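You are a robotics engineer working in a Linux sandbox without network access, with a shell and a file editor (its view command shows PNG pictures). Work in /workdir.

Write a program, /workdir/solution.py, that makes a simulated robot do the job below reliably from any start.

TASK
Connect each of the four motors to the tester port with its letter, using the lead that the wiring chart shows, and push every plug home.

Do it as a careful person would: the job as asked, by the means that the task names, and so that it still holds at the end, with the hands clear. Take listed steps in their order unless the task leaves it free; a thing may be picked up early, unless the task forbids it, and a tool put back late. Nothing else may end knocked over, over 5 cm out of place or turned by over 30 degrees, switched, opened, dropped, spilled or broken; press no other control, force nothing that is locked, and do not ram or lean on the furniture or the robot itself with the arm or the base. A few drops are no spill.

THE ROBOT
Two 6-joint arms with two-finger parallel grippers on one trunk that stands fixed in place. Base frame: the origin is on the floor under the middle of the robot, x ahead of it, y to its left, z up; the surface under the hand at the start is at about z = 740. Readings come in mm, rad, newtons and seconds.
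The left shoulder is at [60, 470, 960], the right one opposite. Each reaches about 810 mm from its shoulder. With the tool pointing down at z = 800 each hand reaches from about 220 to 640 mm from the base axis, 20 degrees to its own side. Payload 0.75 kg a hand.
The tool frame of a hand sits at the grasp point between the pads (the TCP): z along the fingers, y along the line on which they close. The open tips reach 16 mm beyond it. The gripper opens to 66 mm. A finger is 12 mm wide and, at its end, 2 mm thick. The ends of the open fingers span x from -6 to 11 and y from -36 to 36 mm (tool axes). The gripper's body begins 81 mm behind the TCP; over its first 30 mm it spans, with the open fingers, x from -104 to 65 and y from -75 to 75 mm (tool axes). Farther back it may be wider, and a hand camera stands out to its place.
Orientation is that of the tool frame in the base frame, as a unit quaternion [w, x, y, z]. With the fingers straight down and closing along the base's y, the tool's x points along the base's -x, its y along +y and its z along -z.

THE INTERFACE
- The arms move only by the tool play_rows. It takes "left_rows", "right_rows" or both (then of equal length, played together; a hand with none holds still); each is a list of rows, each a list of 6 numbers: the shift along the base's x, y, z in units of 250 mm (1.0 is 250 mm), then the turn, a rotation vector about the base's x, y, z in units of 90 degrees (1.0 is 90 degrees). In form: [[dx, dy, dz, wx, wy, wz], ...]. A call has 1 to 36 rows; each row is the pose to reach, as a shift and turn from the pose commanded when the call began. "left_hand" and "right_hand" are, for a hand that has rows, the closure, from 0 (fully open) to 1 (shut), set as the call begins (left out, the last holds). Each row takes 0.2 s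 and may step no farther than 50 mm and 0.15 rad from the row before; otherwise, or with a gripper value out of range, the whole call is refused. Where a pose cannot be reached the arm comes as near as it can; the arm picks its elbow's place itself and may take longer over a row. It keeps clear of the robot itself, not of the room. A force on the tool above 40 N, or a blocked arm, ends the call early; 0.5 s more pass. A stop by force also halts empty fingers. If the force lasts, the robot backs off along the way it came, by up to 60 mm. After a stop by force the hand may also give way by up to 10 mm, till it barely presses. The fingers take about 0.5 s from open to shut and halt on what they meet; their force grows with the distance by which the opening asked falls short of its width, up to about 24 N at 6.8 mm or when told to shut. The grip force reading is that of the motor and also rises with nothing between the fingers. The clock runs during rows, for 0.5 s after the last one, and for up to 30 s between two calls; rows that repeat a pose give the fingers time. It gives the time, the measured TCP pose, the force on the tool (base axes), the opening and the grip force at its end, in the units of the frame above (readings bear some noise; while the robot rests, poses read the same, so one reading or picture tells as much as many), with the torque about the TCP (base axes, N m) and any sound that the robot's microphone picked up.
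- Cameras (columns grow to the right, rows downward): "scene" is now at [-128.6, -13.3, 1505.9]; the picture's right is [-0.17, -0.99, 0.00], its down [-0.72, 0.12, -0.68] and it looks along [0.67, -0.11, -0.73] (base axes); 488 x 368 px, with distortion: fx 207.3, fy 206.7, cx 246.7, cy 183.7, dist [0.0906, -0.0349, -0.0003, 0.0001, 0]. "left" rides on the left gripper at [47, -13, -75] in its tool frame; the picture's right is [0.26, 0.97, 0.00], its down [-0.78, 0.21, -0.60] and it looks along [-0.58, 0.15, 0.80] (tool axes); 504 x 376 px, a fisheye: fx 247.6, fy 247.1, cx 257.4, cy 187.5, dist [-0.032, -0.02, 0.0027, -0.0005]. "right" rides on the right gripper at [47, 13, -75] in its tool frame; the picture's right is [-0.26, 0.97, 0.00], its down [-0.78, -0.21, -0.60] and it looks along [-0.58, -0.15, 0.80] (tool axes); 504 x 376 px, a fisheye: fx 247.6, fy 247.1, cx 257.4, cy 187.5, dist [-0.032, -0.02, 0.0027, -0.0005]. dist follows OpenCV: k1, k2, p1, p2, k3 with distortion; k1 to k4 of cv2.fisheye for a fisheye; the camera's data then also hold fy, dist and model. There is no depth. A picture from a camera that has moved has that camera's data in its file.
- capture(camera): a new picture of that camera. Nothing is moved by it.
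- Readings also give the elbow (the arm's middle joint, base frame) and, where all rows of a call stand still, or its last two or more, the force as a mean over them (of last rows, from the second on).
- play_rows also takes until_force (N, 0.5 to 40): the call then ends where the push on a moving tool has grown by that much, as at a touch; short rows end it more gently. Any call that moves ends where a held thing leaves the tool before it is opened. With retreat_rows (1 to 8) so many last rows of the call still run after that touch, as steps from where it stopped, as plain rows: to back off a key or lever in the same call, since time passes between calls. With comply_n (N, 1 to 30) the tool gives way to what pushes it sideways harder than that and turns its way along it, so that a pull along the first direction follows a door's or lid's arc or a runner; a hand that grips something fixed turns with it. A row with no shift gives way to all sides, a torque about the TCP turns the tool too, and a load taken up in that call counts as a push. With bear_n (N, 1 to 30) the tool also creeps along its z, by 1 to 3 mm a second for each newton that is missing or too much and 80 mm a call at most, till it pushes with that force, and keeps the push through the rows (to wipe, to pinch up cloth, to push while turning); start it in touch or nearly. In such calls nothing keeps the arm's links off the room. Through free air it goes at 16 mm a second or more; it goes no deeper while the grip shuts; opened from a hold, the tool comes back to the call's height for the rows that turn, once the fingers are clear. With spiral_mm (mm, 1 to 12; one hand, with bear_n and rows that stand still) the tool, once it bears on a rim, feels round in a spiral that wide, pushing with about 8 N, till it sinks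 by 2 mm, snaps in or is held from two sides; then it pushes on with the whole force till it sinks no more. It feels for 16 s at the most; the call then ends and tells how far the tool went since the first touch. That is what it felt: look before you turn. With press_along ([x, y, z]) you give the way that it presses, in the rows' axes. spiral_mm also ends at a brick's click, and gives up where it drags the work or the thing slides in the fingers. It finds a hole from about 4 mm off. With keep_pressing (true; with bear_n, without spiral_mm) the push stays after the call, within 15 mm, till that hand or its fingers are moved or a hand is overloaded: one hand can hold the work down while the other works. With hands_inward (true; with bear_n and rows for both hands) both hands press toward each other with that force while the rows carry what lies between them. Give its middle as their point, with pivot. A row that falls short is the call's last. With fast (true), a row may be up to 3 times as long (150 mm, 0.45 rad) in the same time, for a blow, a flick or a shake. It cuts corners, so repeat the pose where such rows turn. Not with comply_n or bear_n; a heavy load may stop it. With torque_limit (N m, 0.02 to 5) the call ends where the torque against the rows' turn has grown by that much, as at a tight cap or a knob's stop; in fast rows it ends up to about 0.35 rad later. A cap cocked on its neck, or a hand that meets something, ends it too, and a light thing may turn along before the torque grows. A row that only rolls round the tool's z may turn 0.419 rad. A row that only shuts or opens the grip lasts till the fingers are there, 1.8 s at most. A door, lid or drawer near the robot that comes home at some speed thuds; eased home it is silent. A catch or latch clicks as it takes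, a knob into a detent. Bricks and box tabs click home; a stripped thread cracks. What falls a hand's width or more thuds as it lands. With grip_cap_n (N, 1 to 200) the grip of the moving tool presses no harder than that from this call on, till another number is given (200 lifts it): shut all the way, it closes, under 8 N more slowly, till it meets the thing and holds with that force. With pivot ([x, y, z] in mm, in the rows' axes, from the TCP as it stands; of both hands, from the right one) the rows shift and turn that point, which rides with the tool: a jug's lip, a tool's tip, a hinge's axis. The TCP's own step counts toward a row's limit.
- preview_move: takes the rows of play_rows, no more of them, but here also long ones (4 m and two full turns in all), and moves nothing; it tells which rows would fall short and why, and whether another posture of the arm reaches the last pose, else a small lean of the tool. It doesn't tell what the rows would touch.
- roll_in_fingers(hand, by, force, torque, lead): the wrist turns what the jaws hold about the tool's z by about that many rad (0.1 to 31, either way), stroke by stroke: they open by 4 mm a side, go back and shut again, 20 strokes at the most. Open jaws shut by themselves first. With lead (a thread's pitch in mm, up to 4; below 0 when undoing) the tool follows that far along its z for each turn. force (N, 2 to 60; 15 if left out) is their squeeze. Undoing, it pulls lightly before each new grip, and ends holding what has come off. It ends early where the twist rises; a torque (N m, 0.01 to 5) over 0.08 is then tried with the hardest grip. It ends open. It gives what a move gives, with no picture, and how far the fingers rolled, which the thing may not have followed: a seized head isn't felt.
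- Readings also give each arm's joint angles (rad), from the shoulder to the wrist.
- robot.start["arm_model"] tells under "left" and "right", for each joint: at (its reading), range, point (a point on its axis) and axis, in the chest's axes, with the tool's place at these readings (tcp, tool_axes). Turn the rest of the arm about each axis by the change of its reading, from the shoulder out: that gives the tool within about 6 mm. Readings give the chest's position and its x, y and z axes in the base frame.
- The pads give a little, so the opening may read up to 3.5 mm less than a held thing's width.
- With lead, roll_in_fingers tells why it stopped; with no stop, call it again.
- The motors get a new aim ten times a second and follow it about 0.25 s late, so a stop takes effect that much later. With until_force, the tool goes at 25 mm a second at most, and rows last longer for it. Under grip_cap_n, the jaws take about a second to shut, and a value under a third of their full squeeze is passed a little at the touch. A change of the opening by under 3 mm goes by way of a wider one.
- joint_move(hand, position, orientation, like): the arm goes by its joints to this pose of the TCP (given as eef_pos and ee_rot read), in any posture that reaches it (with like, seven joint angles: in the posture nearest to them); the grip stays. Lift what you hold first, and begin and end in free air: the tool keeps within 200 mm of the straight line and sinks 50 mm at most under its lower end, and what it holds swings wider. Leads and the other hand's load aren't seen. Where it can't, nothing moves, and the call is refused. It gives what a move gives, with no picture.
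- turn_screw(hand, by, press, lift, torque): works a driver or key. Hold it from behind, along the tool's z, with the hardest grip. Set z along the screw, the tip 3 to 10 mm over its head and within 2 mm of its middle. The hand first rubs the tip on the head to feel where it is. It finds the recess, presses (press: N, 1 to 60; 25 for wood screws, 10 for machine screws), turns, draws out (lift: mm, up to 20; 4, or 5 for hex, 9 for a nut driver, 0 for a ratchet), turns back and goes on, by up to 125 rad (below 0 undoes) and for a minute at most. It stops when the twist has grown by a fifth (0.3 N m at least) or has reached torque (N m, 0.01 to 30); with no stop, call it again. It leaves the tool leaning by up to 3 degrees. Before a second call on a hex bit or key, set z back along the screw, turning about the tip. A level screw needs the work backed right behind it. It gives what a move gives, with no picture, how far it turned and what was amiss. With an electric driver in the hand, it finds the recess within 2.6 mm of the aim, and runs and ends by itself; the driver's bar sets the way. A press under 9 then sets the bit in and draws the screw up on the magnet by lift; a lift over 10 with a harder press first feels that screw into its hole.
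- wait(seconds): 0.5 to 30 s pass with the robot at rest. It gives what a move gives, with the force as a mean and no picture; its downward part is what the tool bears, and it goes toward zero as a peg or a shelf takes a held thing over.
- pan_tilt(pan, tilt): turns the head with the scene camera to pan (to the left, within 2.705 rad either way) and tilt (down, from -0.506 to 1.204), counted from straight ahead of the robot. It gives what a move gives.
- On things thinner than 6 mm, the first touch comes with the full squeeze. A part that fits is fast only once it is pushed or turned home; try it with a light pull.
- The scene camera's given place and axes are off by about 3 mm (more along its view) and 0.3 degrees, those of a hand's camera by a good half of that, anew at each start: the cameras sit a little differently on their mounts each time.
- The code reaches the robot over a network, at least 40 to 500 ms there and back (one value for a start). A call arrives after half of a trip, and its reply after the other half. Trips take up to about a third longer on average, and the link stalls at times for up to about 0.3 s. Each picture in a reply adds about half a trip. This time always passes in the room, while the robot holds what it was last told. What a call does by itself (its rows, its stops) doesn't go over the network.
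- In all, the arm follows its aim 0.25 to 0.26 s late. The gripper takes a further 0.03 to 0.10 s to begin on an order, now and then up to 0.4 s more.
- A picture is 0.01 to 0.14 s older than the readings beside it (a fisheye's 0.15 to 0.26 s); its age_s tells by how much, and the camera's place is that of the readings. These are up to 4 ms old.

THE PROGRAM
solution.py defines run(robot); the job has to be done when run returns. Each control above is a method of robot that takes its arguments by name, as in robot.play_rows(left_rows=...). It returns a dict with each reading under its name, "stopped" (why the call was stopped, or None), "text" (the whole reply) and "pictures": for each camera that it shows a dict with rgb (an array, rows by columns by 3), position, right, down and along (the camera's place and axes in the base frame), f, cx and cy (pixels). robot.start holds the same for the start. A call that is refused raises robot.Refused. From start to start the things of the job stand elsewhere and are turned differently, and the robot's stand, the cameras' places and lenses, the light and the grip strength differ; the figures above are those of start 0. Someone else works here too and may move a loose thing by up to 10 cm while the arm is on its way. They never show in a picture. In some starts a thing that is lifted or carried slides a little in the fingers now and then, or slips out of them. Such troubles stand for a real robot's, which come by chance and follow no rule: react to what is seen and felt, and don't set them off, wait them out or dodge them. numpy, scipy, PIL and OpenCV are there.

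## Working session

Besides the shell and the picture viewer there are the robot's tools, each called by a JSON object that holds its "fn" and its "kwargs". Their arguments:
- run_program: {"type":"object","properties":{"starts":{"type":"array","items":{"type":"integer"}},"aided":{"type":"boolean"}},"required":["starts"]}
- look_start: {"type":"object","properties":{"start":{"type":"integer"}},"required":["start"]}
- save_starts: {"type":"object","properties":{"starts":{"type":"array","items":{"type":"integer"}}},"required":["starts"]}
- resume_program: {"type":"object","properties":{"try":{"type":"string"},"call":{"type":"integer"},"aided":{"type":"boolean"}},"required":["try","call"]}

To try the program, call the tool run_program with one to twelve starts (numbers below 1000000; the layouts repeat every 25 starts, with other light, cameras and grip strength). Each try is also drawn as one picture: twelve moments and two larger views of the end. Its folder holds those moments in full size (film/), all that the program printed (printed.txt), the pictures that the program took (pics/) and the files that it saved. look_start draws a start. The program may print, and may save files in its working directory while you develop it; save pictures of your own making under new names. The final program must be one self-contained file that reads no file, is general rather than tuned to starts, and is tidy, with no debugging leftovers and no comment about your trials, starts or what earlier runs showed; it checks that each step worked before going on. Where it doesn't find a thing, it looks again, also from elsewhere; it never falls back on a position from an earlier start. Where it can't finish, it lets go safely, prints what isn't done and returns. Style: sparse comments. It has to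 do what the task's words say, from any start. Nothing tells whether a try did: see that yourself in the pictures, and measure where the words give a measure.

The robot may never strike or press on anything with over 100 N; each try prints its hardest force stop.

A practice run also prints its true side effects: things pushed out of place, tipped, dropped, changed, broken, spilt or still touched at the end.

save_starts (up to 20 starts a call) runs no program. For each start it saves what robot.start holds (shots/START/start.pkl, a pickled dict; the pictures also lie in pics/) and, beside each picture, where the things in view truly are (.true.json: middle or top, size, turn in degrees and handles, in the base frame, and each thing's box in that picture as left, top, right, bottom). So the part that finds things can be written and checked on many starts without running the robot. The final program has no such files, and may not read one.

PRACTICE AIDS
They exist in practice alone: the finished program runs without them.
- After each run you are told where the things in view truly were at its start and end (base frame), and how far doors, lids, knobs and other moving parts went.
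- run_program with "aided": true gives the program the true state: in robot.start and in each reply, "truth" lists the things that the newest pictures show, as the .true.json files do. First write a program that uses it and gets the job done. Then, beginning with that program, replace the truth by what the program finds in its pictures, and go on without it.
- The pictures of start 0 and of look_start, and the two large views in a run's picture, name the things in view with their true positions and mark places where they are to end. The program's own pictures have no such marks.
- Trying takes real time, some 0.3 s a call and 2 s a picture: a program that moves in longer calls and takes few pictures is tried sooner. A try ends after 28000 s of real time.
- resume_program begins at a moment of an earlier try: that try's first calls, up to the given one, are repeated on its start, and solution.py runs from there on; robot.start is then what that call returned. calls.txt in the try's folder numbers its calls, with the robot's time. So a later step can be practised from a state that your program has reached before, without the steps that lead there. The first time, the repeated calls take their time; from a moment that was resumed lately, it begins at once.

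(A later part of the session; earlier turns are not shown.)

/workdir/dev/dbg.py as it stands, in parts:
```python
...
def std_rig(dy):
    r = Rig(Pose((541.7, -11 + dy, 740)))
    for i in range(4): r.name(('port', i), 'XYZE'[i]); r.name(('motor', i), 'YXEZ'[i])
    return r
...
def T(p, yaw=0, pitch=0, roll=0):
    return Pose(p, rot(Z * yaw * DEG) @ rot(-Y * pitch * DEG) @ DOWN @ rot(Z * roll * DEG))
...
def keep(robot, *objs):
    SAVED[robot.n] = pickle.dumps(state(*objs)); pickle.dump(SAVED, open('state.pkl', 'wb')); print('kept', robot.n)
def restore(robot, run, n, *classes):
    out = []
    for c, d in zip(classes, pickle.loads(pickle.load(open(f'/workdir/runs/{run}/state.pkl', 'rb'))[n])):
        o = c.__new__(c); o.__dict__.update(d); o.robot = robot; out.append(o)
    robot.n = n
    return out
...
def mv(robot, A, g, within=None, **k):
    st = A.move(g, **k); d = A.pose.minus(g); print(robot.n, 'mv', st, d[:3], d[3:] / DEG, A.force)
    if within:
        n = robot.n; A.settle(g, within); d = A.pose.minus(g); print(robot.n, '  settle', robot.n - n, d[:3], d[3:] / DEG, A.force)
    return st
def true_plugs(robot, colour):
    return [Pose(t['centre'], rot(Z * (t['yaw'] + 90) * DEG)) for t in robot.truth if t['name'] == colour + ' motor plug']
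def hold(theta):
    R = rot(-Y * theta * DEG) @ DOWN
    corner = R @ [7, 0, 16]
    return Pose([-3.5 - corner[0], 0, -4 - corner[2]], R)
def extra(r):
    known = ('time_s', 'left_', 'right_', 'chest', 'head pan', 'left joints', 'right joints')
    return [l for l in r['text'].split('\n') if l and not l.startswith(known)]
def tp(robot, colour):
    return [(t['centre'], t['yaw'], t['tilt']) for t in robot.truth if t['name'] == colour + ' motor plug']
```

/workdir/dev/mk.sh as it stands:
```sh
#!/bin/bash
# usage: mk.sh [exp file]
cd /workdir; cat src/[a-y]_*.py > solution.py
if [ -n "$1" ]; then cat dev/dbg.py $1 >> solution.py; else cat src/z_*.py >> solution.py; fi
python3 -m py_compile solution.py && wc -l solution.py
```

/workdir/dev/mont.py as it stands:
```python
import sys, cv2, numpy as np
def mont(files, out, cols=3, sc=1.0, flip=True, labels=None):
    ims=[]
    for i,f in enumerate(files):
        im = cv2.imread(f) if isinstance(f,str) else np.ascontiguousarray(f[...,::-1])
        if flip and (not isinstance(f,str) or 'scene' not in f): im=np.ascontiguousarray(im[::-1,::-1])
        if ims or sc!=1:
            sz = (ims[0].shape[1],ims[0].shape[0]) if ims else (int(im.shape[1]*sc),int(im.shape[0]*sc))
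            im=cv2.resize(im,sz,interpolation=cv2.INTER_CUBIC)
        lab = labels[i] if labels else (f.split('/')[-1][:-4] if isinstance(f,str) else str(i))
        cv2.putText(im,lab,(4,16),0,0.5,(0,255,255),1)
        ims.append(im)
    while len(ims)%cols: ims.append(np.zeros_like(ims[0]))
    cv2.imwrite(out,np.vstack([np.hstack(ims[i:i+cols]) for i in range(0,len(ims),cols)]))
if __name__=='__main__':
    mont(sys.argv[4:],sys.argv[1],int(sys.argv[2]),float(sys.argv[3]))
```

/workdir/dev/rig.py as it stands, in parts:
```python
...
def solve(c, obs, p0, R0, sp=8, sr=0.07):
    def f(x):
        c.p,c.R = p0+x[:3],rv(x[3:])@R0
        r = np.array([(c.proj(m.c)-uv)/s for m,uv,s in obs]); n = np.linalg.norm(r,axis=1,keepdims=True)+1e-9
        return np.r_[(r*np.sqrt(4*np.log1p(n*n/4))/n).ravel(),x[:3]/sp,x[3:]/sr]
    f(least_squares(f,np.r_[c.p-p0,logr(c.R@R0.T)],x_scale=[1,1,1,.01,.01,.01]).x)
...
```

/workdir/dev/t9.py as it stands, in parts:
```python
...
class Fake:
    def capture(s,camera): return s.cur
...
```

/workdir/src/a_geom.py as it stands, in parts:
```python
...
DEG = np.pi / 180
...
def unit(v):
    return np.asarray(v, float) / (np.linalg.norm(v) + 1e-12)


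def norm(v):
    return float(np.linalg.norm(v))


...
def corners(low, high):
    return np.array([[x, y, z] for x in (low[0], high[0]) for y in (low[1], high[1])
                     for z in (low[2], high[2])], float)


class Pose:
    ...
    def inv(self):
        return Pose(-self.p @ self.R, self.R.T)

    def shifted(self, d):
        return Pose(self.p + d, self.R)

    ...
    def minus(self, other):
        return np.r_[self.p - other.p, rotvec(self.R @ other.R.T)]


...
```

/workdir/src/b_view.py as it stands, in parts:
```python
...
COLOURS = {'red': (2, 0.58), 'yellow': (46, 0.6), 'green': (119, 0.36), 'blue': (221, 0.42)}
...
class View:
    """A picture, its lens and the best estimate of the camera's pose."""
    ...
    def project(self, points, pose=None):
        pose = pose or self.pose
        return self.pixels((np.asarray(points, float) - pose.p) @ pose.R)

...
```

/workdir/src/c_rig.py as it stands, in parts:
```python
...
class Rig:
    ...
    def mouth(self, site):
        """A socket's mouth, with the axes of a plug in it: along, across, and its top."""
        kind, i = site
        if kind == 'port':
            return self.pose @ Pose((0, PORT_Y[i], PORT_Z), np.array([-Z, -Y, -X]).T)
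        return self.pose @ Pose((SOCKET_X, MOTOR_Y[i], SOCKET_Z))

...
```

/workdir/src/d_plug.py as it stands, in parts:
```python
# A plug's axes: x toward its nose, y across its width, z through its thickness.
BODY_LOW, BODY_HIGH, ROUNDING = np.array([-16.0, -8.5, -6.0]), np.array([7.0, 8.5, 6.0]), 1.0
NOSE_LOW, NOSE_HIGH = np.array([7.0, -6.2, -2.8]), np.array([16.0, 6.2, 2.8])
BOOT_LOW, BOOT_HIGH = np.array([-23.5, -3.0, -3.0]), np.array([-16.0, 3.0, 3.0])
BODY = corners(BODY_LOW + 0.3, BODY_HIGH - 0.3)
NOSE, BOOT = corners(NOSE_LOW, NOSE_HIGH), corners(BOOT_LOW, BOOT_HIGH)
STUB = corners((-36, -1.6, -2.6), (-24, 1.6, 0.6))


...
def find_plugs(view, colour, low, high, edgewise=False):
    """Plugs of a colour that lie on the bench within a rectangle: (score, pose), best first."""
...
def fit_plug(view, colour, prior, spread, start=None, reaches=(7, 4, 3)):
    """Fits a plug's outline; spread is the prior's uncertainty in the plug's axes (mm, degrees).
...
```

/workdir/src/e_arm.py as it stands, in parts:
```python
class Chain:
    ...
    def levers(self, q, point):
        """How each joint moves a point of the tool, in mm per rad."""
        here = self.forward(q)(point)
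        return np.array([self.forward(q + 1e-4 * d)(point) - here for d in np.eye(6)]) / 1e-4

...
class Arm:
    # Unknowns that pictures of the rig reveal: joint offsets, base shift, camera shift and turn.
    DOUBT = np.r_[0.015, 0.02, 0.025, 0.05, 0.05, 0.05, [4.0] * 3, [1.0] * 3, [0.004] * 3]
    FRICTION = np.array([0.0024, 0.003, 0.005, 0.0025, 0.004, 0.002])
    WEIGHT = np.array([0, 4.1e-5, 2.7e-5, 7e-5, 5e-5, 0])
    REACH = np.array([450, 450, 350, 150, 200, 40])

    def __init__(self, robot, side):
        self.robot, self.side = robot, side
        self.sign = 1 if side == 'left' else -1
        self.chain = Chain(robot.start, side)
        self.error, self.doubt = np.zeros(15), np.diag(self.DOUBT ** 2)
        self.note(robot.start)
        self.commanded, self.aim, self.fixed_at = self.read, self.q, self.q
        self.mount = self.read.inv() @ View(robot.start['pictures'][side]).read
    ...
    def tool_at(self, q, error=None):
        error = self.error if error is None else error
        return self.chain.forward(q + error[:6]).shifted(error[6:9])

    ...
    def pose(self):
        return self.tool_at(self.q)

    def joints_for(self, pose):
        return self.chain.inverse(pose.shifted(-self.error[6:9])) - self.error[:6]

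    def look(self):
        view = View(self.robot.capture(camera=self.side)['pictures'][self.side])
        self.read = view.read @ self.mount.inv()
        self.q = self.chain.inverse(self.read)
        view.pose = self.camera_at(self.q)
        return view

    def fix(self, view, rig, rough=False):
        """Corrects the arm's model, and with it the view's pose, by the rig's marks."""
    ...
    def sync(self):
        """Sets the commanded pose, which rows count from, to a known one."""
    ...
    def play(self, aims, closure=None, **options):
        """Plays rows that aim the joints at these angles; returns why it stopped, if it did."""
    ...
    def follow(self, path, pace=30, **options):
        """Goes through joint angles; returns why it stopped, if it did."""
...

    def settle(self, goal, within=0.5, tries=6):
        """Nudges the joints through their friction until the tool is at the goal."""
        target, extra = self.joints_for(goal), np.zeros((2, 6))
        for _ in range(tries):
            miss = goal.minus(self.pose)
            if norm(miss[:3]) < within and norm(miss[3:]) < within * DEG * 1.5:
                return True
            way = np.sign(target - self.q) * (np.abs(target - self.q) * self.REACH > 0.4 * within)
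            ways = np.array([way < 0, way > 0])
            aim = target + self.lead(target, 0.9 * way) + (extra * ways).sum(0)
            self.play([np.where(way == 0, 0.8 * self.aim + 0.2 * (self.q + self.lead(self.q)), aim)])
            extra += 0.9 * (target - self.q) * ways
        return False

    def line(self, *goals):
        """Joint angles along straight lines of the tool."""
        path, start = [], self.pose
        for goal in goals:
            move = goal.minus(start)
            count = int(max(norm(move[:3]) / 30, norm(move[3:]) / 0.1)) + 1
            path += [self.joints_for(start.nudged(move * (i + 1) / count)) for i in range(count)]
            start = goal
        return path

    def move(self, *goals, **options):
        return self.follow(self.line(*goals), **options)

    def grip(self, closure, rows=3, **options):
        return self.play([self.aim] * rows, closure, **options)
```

```bash
cd /workdir && python3 - <<'E'
s=open('src/d_plug.py').read()
s=s.replace("BODY_LOW, BODY_HIGH, ROUNDING = np.array([-16.0, -8.5, -6.0]), np.array([7.0, 8.5, 6.0]), 1.0","BODY_LOW, BODY_HIGH, ROUNDING = np.array([-16.0, -8.1, -5.65]), np.array([7.0, 8.1, 5.65]), 0.5")
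s=s.replace("np.array([16.0, 6.2, 2.8])","np.array([15.0, 6.2, 2.8])").replace("BODY = corners(BODY_LOW + 0.3, BODY_HIGH - 0.3)","BODY = corners(BODY_LOW, BODY_HIGH)")
s=s.replace("STUB = corners((-36, -1.6, -2.6), (-24, 1.6, 0.6))","STUB = corners((-36, -1.6, -2.6), (-24, 1.6, 0.6))\nSEATED, TOUCHING = Pose(-8.0 * X), Pose(-15.0 * X)")
open('src/d_plug.py','w').write(s)
s=open('src/e_arm.py').read()
a=s.index("    def settle(self"); b=s.index("    def line(self")
s=s[:a]+s[b:]
s=s.replace("    REACH = np.array([450, 450, 350, 150, 200, 40])\n","")
s=s.replace('''    def grip(self''','''    def approach(self, goal, run_up, within):
        """Comes to the goal along a line, and does so again if friction has left the tool off it."""
        shift = np.zeros(3)
        for _ in range(3):
            self.move(goal.shifted(shift + run_up))
            self.move(goal.shifted(shift), pace=6)
            miss = goal.p - self.pose.p
            if norm(miss - unit(run_up) * (miss @ unit(run_up))) < within:
                break
            shift += 0.8 * miss

    def sweep(self, start, goal, arch):
        """Joint angles that turn the wrist evenly while the tool follows an arch to the goal."""
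        end, origin = self.joints_for(goal), self.tool_at(start).p
        count = int(max(norm(goal.p - origin) / 40, np.abs(end - start).max() / 0.25)) + 2
        path, bend = [], np.zeros(6)
        for t in np.arange(1, count) / count:
            point = origin + t * (goal.p - origin) + np.sin(np.pi * t) * arch
            for _ in range(4):
                q = start + t * (end - start) + bend
                J = self.chain.levers(q, (0, 0, 0))[:3]
                bend[:3] += np.linalg.solve(J @ J.T + 900 * np.eye(3), J @ (point - self.tool_at(q).p))
            path.append(start + t * (end - start) + bend)
        return path + [end]

    def grip(self''')
open('src/e_arm.py','w').write(s)
E
cat > dev/e5.py <<'E'
def exp(robot):
    L, R = restore(robot, '013_start0', 59, Arm, Arm); rig = std_rig(0)
    def sw(A, g, arch=0, **k):
        st = A.follow(A.sweep(A.q, g, Z * arch), **k); d = A.pose.minus(g); print(robot.n, 'sw', st, d[:3], d[3:] / DEG, A.q)
    sw(L, T([270, 300, 1070], -15)); v = fix(robot, L, rig)
    for c in COLOURS: print(c, [(round(s, 2), p.p, round(np.arctan2(p.R[1, 0], p.R[0, 0]) / DEG)) for s, p in find_plugs(v, c, (200, -420), (530, 400))], tp(robot, c))
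    plug = min(true_plugs(robot, 'red'), key=lambda p: p.p[1]); G = hold(40)
    sw(R, T([270, -300, 1070], 15)); v = fix(robot, R, rig, True)
    for c in COLOURS: print(c, [(round(s, 2), p.p, round(np.arctan2(p.R[1, 0], p.R[0, 0]) / DEG)) for s, p in find_plugs(v, c, (200, -420), (530, 400))], tp(robot, c))
    plug = max(true_plugs(robot, 'blue'), key=lambda p: p.p[1]); G = hold(36)
    g = plug @ G
    sw(L, (g @ Pose(-20 * Z)).shifted(25 * Z), closure=0.6); v = fix(robot, L, rig)
    f = find_plugs(v, 'blue', plug.p[:2] - 40, plug.p[:2] + 40); print([(s, p.minus(plug)) for s, p in f])
    p, n = fit_plug(v, 'blue', f[0][1], (5, 5, 1.5, 1, 1, 8)); print(n, p.minus(plug))
    g = p @ G; L.approach(g, 14 * Z, 1.5); print(robot.n, L.pose.minus(g), L.force)
    L.grip(1, 4); print(L.opening); mv(robot, L, g.shifted(60 * Z)); L.look()
    m = rig.mouth(('port', 1))
    sw(L, m @ Pose(-50 * X) @ G, 30); v = fix(robot, L, rig); robot.capture(camera='scene'); R.look()
    keep(robot, L, R)
    for back in (12, 6):
        p, n = fit_plug(v, 'blue', L.pose @ G.inv(), (3, 2, 3, 2, 6, 3)); H = p.inv() @ L.pose; print(n, H.minus(G)[:3], H.minus(G)[3:] / DEG, p.p, tp(robot, 'blue'))
        mv(robot, L, m @ TOUCHING @ Pose(-back * X) @ H); v = fix(robot, L, rig)
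    p, n = fit_plug(v, 'blue', L.pose @ G.inv(), (3, 2, 3, 2, 6, 3)); H = p.inv() @ L.pose; print(n, H.minus(G)[:3], H.minus(G)[3:] / DEG, p.p, tp(robot, 'blue'))
    g = m @ TOUCHING @ Pose(-2 * X) @ H; L.approach(g, 8 * Z, 1.0); print(robot.n, L.pose.minus(g), L.force); L.look(); print(tp(robot, 'blue'))
    keep(robot, L, R)
    L.play([L.aim] * 3, bear_n=15, spiral_mm=4, press_along=[0, 0, -1]); print(L.reply['time_s'], extra(L.reply)); L.look(); print(tp(robot, 'blue'))
    L.grip(0.62); mv(robot, L, L.pose @ Pose(-45 * Z)); fix(robot, L, rig); print(tp(robot, 'blue'))
    keep(robot, L, R)
    sw(L, T([270, 300, 1070], -15)); L.look(); robot.capture(camera='scene'); R.look()
    keep(robot, L, R)
E
dev/mk.sh dev/e5.py
```

```text
805 solution.py
```

{"fn": "resume_program", "kwargs": {"try": "013_start0", "call": 59, "aided": true}}

```text
start 0: the program ran to its end; ended at 131 s after 32 calls; force stops 1, the hardest at 43 N; side effects: none; picture: runs/014_start0/film.png
truly, at the start (base frame, mm): blue motor lead middle [275.0, 10.0, 743.0]; blue motor plug middle [258.0, 201.0, 746.0], turned 5.0 degrees; blue motor plug middle [292.0, -182.0, 746.0], turned -175.0 degrees; red motor lead middle [359.0, 33.0, 743.0]; red motor plug middle [376.0, 224.0, 746.0], turned -5.0 degrees; red motor plug middle [342.0, -158.0, 746.0], turned 175.0 degrees; yellow motor lead middle [394.0, -132.0, 743.0]; yellow motor plug middle [368.0, 58.0, 746.0], turned 8.0 degrees; yellow motor plug middle [420.0, -322.0, 746.0], turned -172.0 degrees; green motor lead middle [447.0, -46.0, 744.0]; green motor plug middle [499.0, 138.0, 746.0], turned -14.0 degrees; green motor plug middle [382.0, -226.0, 746.0], turned 156.0 degrees; control board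 middle [455.0, -435.0, 750.0], turned -93.0 degrees; fan bridge middle [305.0, -470.0, 750.0], turned -87.0 degrees; wiring chart middle [720.0, -5.0, 873.0], turned -96.0 degrees; towel tray middle [440.0, 455.0, 752.0], turned -90.0 degrees
truly, at the end (base frame, mm): blue motor lead middle [438.0, 29.0, 786.0]; blue motor plug middle [540.0, 9.0, 784.0], turned 90.0 degrees; blue motor plug middle [305.0, -68.0, 749.0], turned 135.0 degrees; red motor lead middle [380.0, 4.0, 755.0]; red motor plug middle [504.0, 117.0, 779.0], turned -88.0 degrees; red motor plug middle [343.0, -176.0, 746.0], turned -178.0 degrees; yellow motor lead middle [394.0, -132.0, 743.0]; yellow motor plug middle [368.0, 58.0, 746.0], turned 7.0 degrees; yellow motor plug middle [420.0, -322.0, 746.0], turned -172.0 degrees; green motor lead middle [447.0, -46.0, 744.0]; green motor plug middle [499.0, 138.0, 746.0], turned -14.0 degrees; green motor plug middle [382.0, -226.0, 746.0], turned 156.0 degrees; fan bridge middle [305.0, -470.0, 750.0], turned -87.0 degrees; control board middle [455.0, -435.0, 750.0], turned -93.0 degrees; towel tray middle [440.0, 455.0, 752.0], turned -90.0 degrees
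58.84,  746.  ]), 165), (0.45, array([ 433.62, -384.34,  746.  ]), 161)] [([368.0, 58.0, 746.0], 7.0, 90), ([420.0, -322.0, 746.0], -172.0, 90)]
green [(0.92, array([ 348.59, -202.13,  746.  ]), -112), (0.73, array([ 430.08, -337.76,  746.  ]), 90), (0.7, array([ 456.29, -343.15,  746.  ]), 8), (0.65, array([ 379.16, -339.65,  746.  ]), 75), (0.6, array([ 369.26, -401.41,  746.  ]), 180)] [([499.0, 138.0, 746.0], -14.0, 90), ([382.0, -226.0, 746.0], 156.0, 88)]
blue [(0.95, array([ 258.89, -156.24,  746.  ]), -82)] [([258.0, 201.0, 746.0], 5.0, 90), ([292.0, -182.0, 746.0], -175.0, 90)]
64 sw None [-0.87  1.32  0.21] [-0.02 -0.05  0.06] [ 1.09  0.65  1.66 -0.2   1.42  2.79]
65 fix 0 [0. 0. 0.] [0. 0. 0.]
[(0.9221422076225281, array([ 1.68, -1.81,  0.  ,  0.  ,  0.  , -0.02])), (0.5521934032440186, array([  7.59, -23.26,   0.  ,  -0.  ,  -0.  ,  -2.78]))]
78 [ 1.06 -0.76 -0.69 -0.01 -0.    0.  ]
67 [-0.55  1.21  0.55 -0.    0.   -0.  ] [-2.2  4.4  2.8]
16.0
69 mv None [-1.25 -0.49 -2.26] [0.36 0.4  0.31] [-0.4  0.2 -3.9]
72 sw None [-0.5   0.12  0.63] [-0.23  0.14  0.03] [ 0.98  0.97  1.04 -1.07  0.84 -1.56]
73 fix 0 [0. 0. 0.] [0. 0. 0.]
kept 75
77 [0.5  0.76 0.31] [ 1.43 -0.13 -1.46] [541.2    8.45 826.24] [([540.0, 7.0, 827.0], 91.0, 2), ([304.0, -66.0, 747.0], 134.0, 90)]
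76 mv None [0.26 0.16 0.2 ] [-0.2  -0.08  0.24] [-5.5  7.1  2.2]
77 fix 0 [0. 0. 0.] [0. 0. 0.]
75 [0.6  0.57 0.49] [ 2.03  0.49 -1.52] [541.65   7.57 802.76] [([540.0, 7.0, 803.0], 89.0, 1), ([305.0, -67.0, 748.0], 134.0, 90)]
78 mv None [ 0.2  -0.54 -0.09] [-0.06  0.08  0.15] [ 1.4 -2.2  1.9]
79 fix 0 [0. 0. 0.] [0. 0. 0.]
77 [0.88 0.77 0.19] [ 1.6  -0.09 -1.61] [541.51   7.   796.26] [([540.0, 6.0, 796.0], 89.0, 0), ([305.0, -67.0, 749.0], 134.0, 90)]
81 [ 0.41 -0.84  1.15  0.    0.   -0.  ] [-0.1 -1.6  1.2]
[([540.0, 6.0, 793.0], 89.0, 1), ([305.0, -67.0, 749.0], 134.0, 90)]
kept 82
119.4 ['the left tool went since the first touch: [-1.2, 3.0, -8.5]', 'heard: snap', 'stops so far: 1, the hardest at 43 N', 'stopped in row 3 (left hand): it sank and bears again, or is held from two sides; the commanded pose is now the measured one']
[([540.0, 9.0, 784.0], 89.0, 2), ([305.0, -68.0, 749.0], 135.0, 90)]
86 mv None [ 0.96 -5.26 12.92] [-0.8  -0.68 -0.7 ] [ 5.8 -8.3 -4.6]
87 fix 6 [ 1.33 -2.24 -0.64] [-0.27  0.19 -0.1 ]
[([540.0, 9.0, 784.0], 90.0, 1), ([305.0, -68.0, 749.0], 135.0, 90)]
kept 87
88 sw None [ 2.61 -4.68 15.66] [0.93 0.29 0.61] [ 0.69 -0.28  1.79  0.02  1.65  0.37]
kept 91
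```

```bash
cd /workdir; head -12 runs/014_start0/printed.txt | cut -c1-420; ls runs/014_start0/pics/*.png | xargs -n1 basename | tr '\n' ' '; python3 dev/mont.py v/m.png 3 1.0 $(ls runs/014_start0/pics/*.png | tail -15)
```

```text
60 sw None [-0.21  0.3   0.25] [-0.05  0.02  0.02] [ 0.67 -0.31  1.86  0.02  1.58  0.36]
61 fix 3 [ 0.52  1.13 -0.42] [ 0.19 -0.14  0.27]
red [(0.91, array([ 344. , -180.5,  746. ]), -90), (0.89, array([533.22,  99.34, 746.  ]), 0), (0.42, array([359.91,  22.63, 746.  ]), 116)] [([504.0, 117.0, 779.0], -88.0, 89), ([343.0, -176.0, 746.0], -178.0, 90)]
yellow [(0.92, array([364.21,  56.87, 746.  ]), 116), (0.7, array([374.5 , -62.75, 746.  ]), 116)] [([368.0, 58.0, 746.0], 7.0, 90), ([420.0, -322.0, 746.0], -172.0, 90)]
green [(0.92, array([500.88, 138.64, 746.  ]), 79)] [([499.0, 138.0, 746.0], -14.0, 90), ([382.0, -226.0, 746.0], 156.0, 88)]
blue [(0.94, array([257.87, 200.17, 746.  ]), 94), (0.89, array([ 292.31, -184.49,  746.  ]), -86), (0.39, array([265.43, 157.04, 746.  ]), -75), (0.37, array([268.28, 139.01, 746.  ]), -75)] [([258.0, 201.0, 746.0], 5.0, 90), ([292.0, -182.0, 746.0], -175.0, 90)]
62 sw None [0.53 0.4  0.1 ] [-0.14  0.21  0.06] [ 0.68 -0.29  1.84  0.    1.59  0.42]
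63 fix 0 [0. 0. 0.] [0. 0. 0.]
red [(0.93, array([ 310.53, -150.34,  746.  ]), -86), (0.43, array([323.93,  35.93, 746.  ]), -109), (0.38, array([ 309.28, -103.22,  746.  ]), 90), (0.35, array([360.73, 116.55, 746.  ]), -109)] [([504.0, 117.0, 779.0], -88.0, 89), ([343.0, -176.0, 746.0], -178.0, 90)]
yellow [(0.95, array([ 384.55, -298.47,  746.  ]), -83), (0.93, array([335.14, 108.42, 746.  ]), 101), (0.54, array([ 431.7 , -408.89,  746.  ]), 165), (0.5, array([ 437.65, -358.84,  746.  ]), 165), (0.45, array([ 433.62, -384.34,  746.  ]), 161)] [([368.0, 58.0, 746.0], 7.0, 90), ([420.0, -322.0, 746.0], -172.0, 90)]
green [(0.92, array([ 348.59, -202.13,  746.  ]), -112), (0.73, array([ 430.08, -337.76,  746.  ]), 90), (0.7, array([ 456.29, -343.15,  746.  ]), 8), (0.65, array([ 379.16, -339.65,  746.  ]), 75), (0.6, array([ 369.26, -401.41,  746.  ]), 180)] [([499.0, 138.0, 746.0], -14.0, 90), ([382.0, -226.0, 746.0], 156.0, 88)]
blue [(0.95, array([ 258.89, -156.24,  746.  ]), -82)] [([258.0, 201.0, 746.0], 5.0, 90), ([292.0, -182.0, 746.0], -175.0, 90)]
072_left.png 075_left.png 078_right.png 081_left.png 087_left.png 091_left.png 092_scene.png 093_right.png 095_left.png 097_left.png 100_left.png 103_left.png 106_left.png 109_left.png 110_scene.png 111_right.png 
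```

View /workdir/v/m.png

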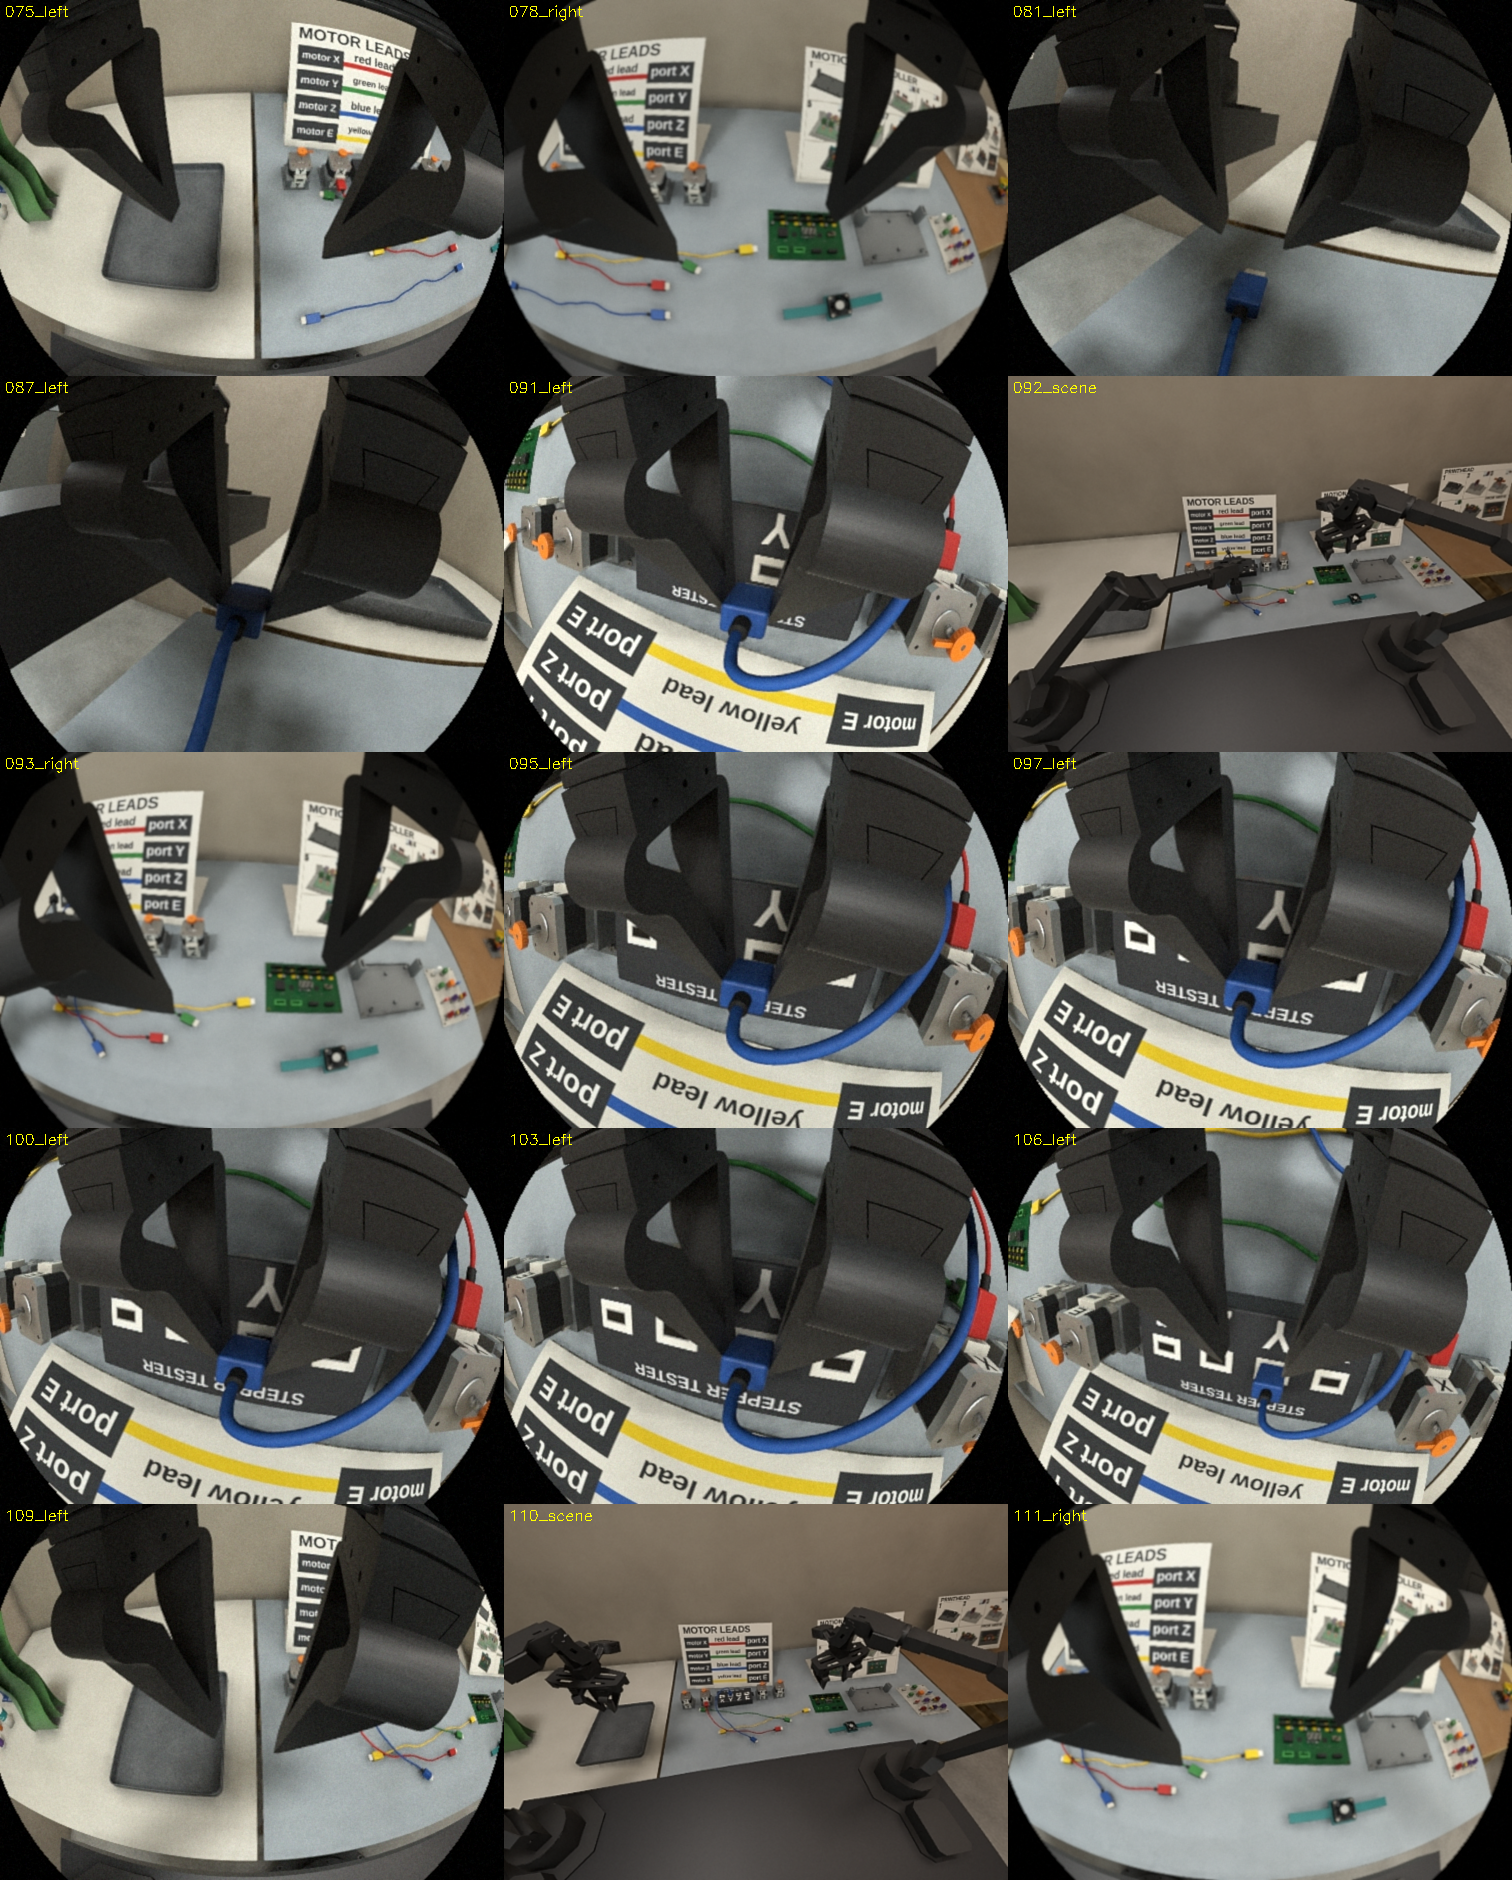

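```bash
cd /workdir
cat > dev/t10.py <<'E'
exec(open('/workdir/dev/lib.py').read())
LOG=pickle.load(open('runs/006_start0/log.pkl','rb'))
class F: start=LOG[0][2]
L=Arm(F(),'left'); mount=L.mount.shifted([0,1.3,-1.4])
exec(open('dev/fm.py').read())
ims=[]
for n,op in ((21,66),(23,40),(25,17.9),(27,0)):
    v=View(LOG[n][2]['pictures']['left']); v.pose=mount; im=np.uint8(255*(v.rgb/255)**0.5)[...,::-1].copy()
    im=cv2.resize(im,None,fx=1.6,fy=1.6)
    for side in (-1,1):
        for a,b in zip(FINGER,FINGER[1:]):
            P=np.vstack([corners((s[1],0,s[0]),(s[2],s[3],s[0])) for s in (a,b)]); P=(P+[0,op/2,0])*[1,side,1]
            cv2.polylines(im,[cv2.convexHull(np.int32(v.project(P)*1.6))],True,(0,255,255),1)
    ims.append(im[::-1,::-1])
cv2.imwrite('v/m.png',np.vstack([np.hstack(ims[:2]),np.hstack(ims[2:])]))
E
cat > dev/fm.py <<'E'
FINGER=[(16,-2,7,2),(-30,-7,22,12),(-45,-9,27,15),(-81,-12,27,20)]
E
python3 dev/t10.py
```

```text
(no output)
```

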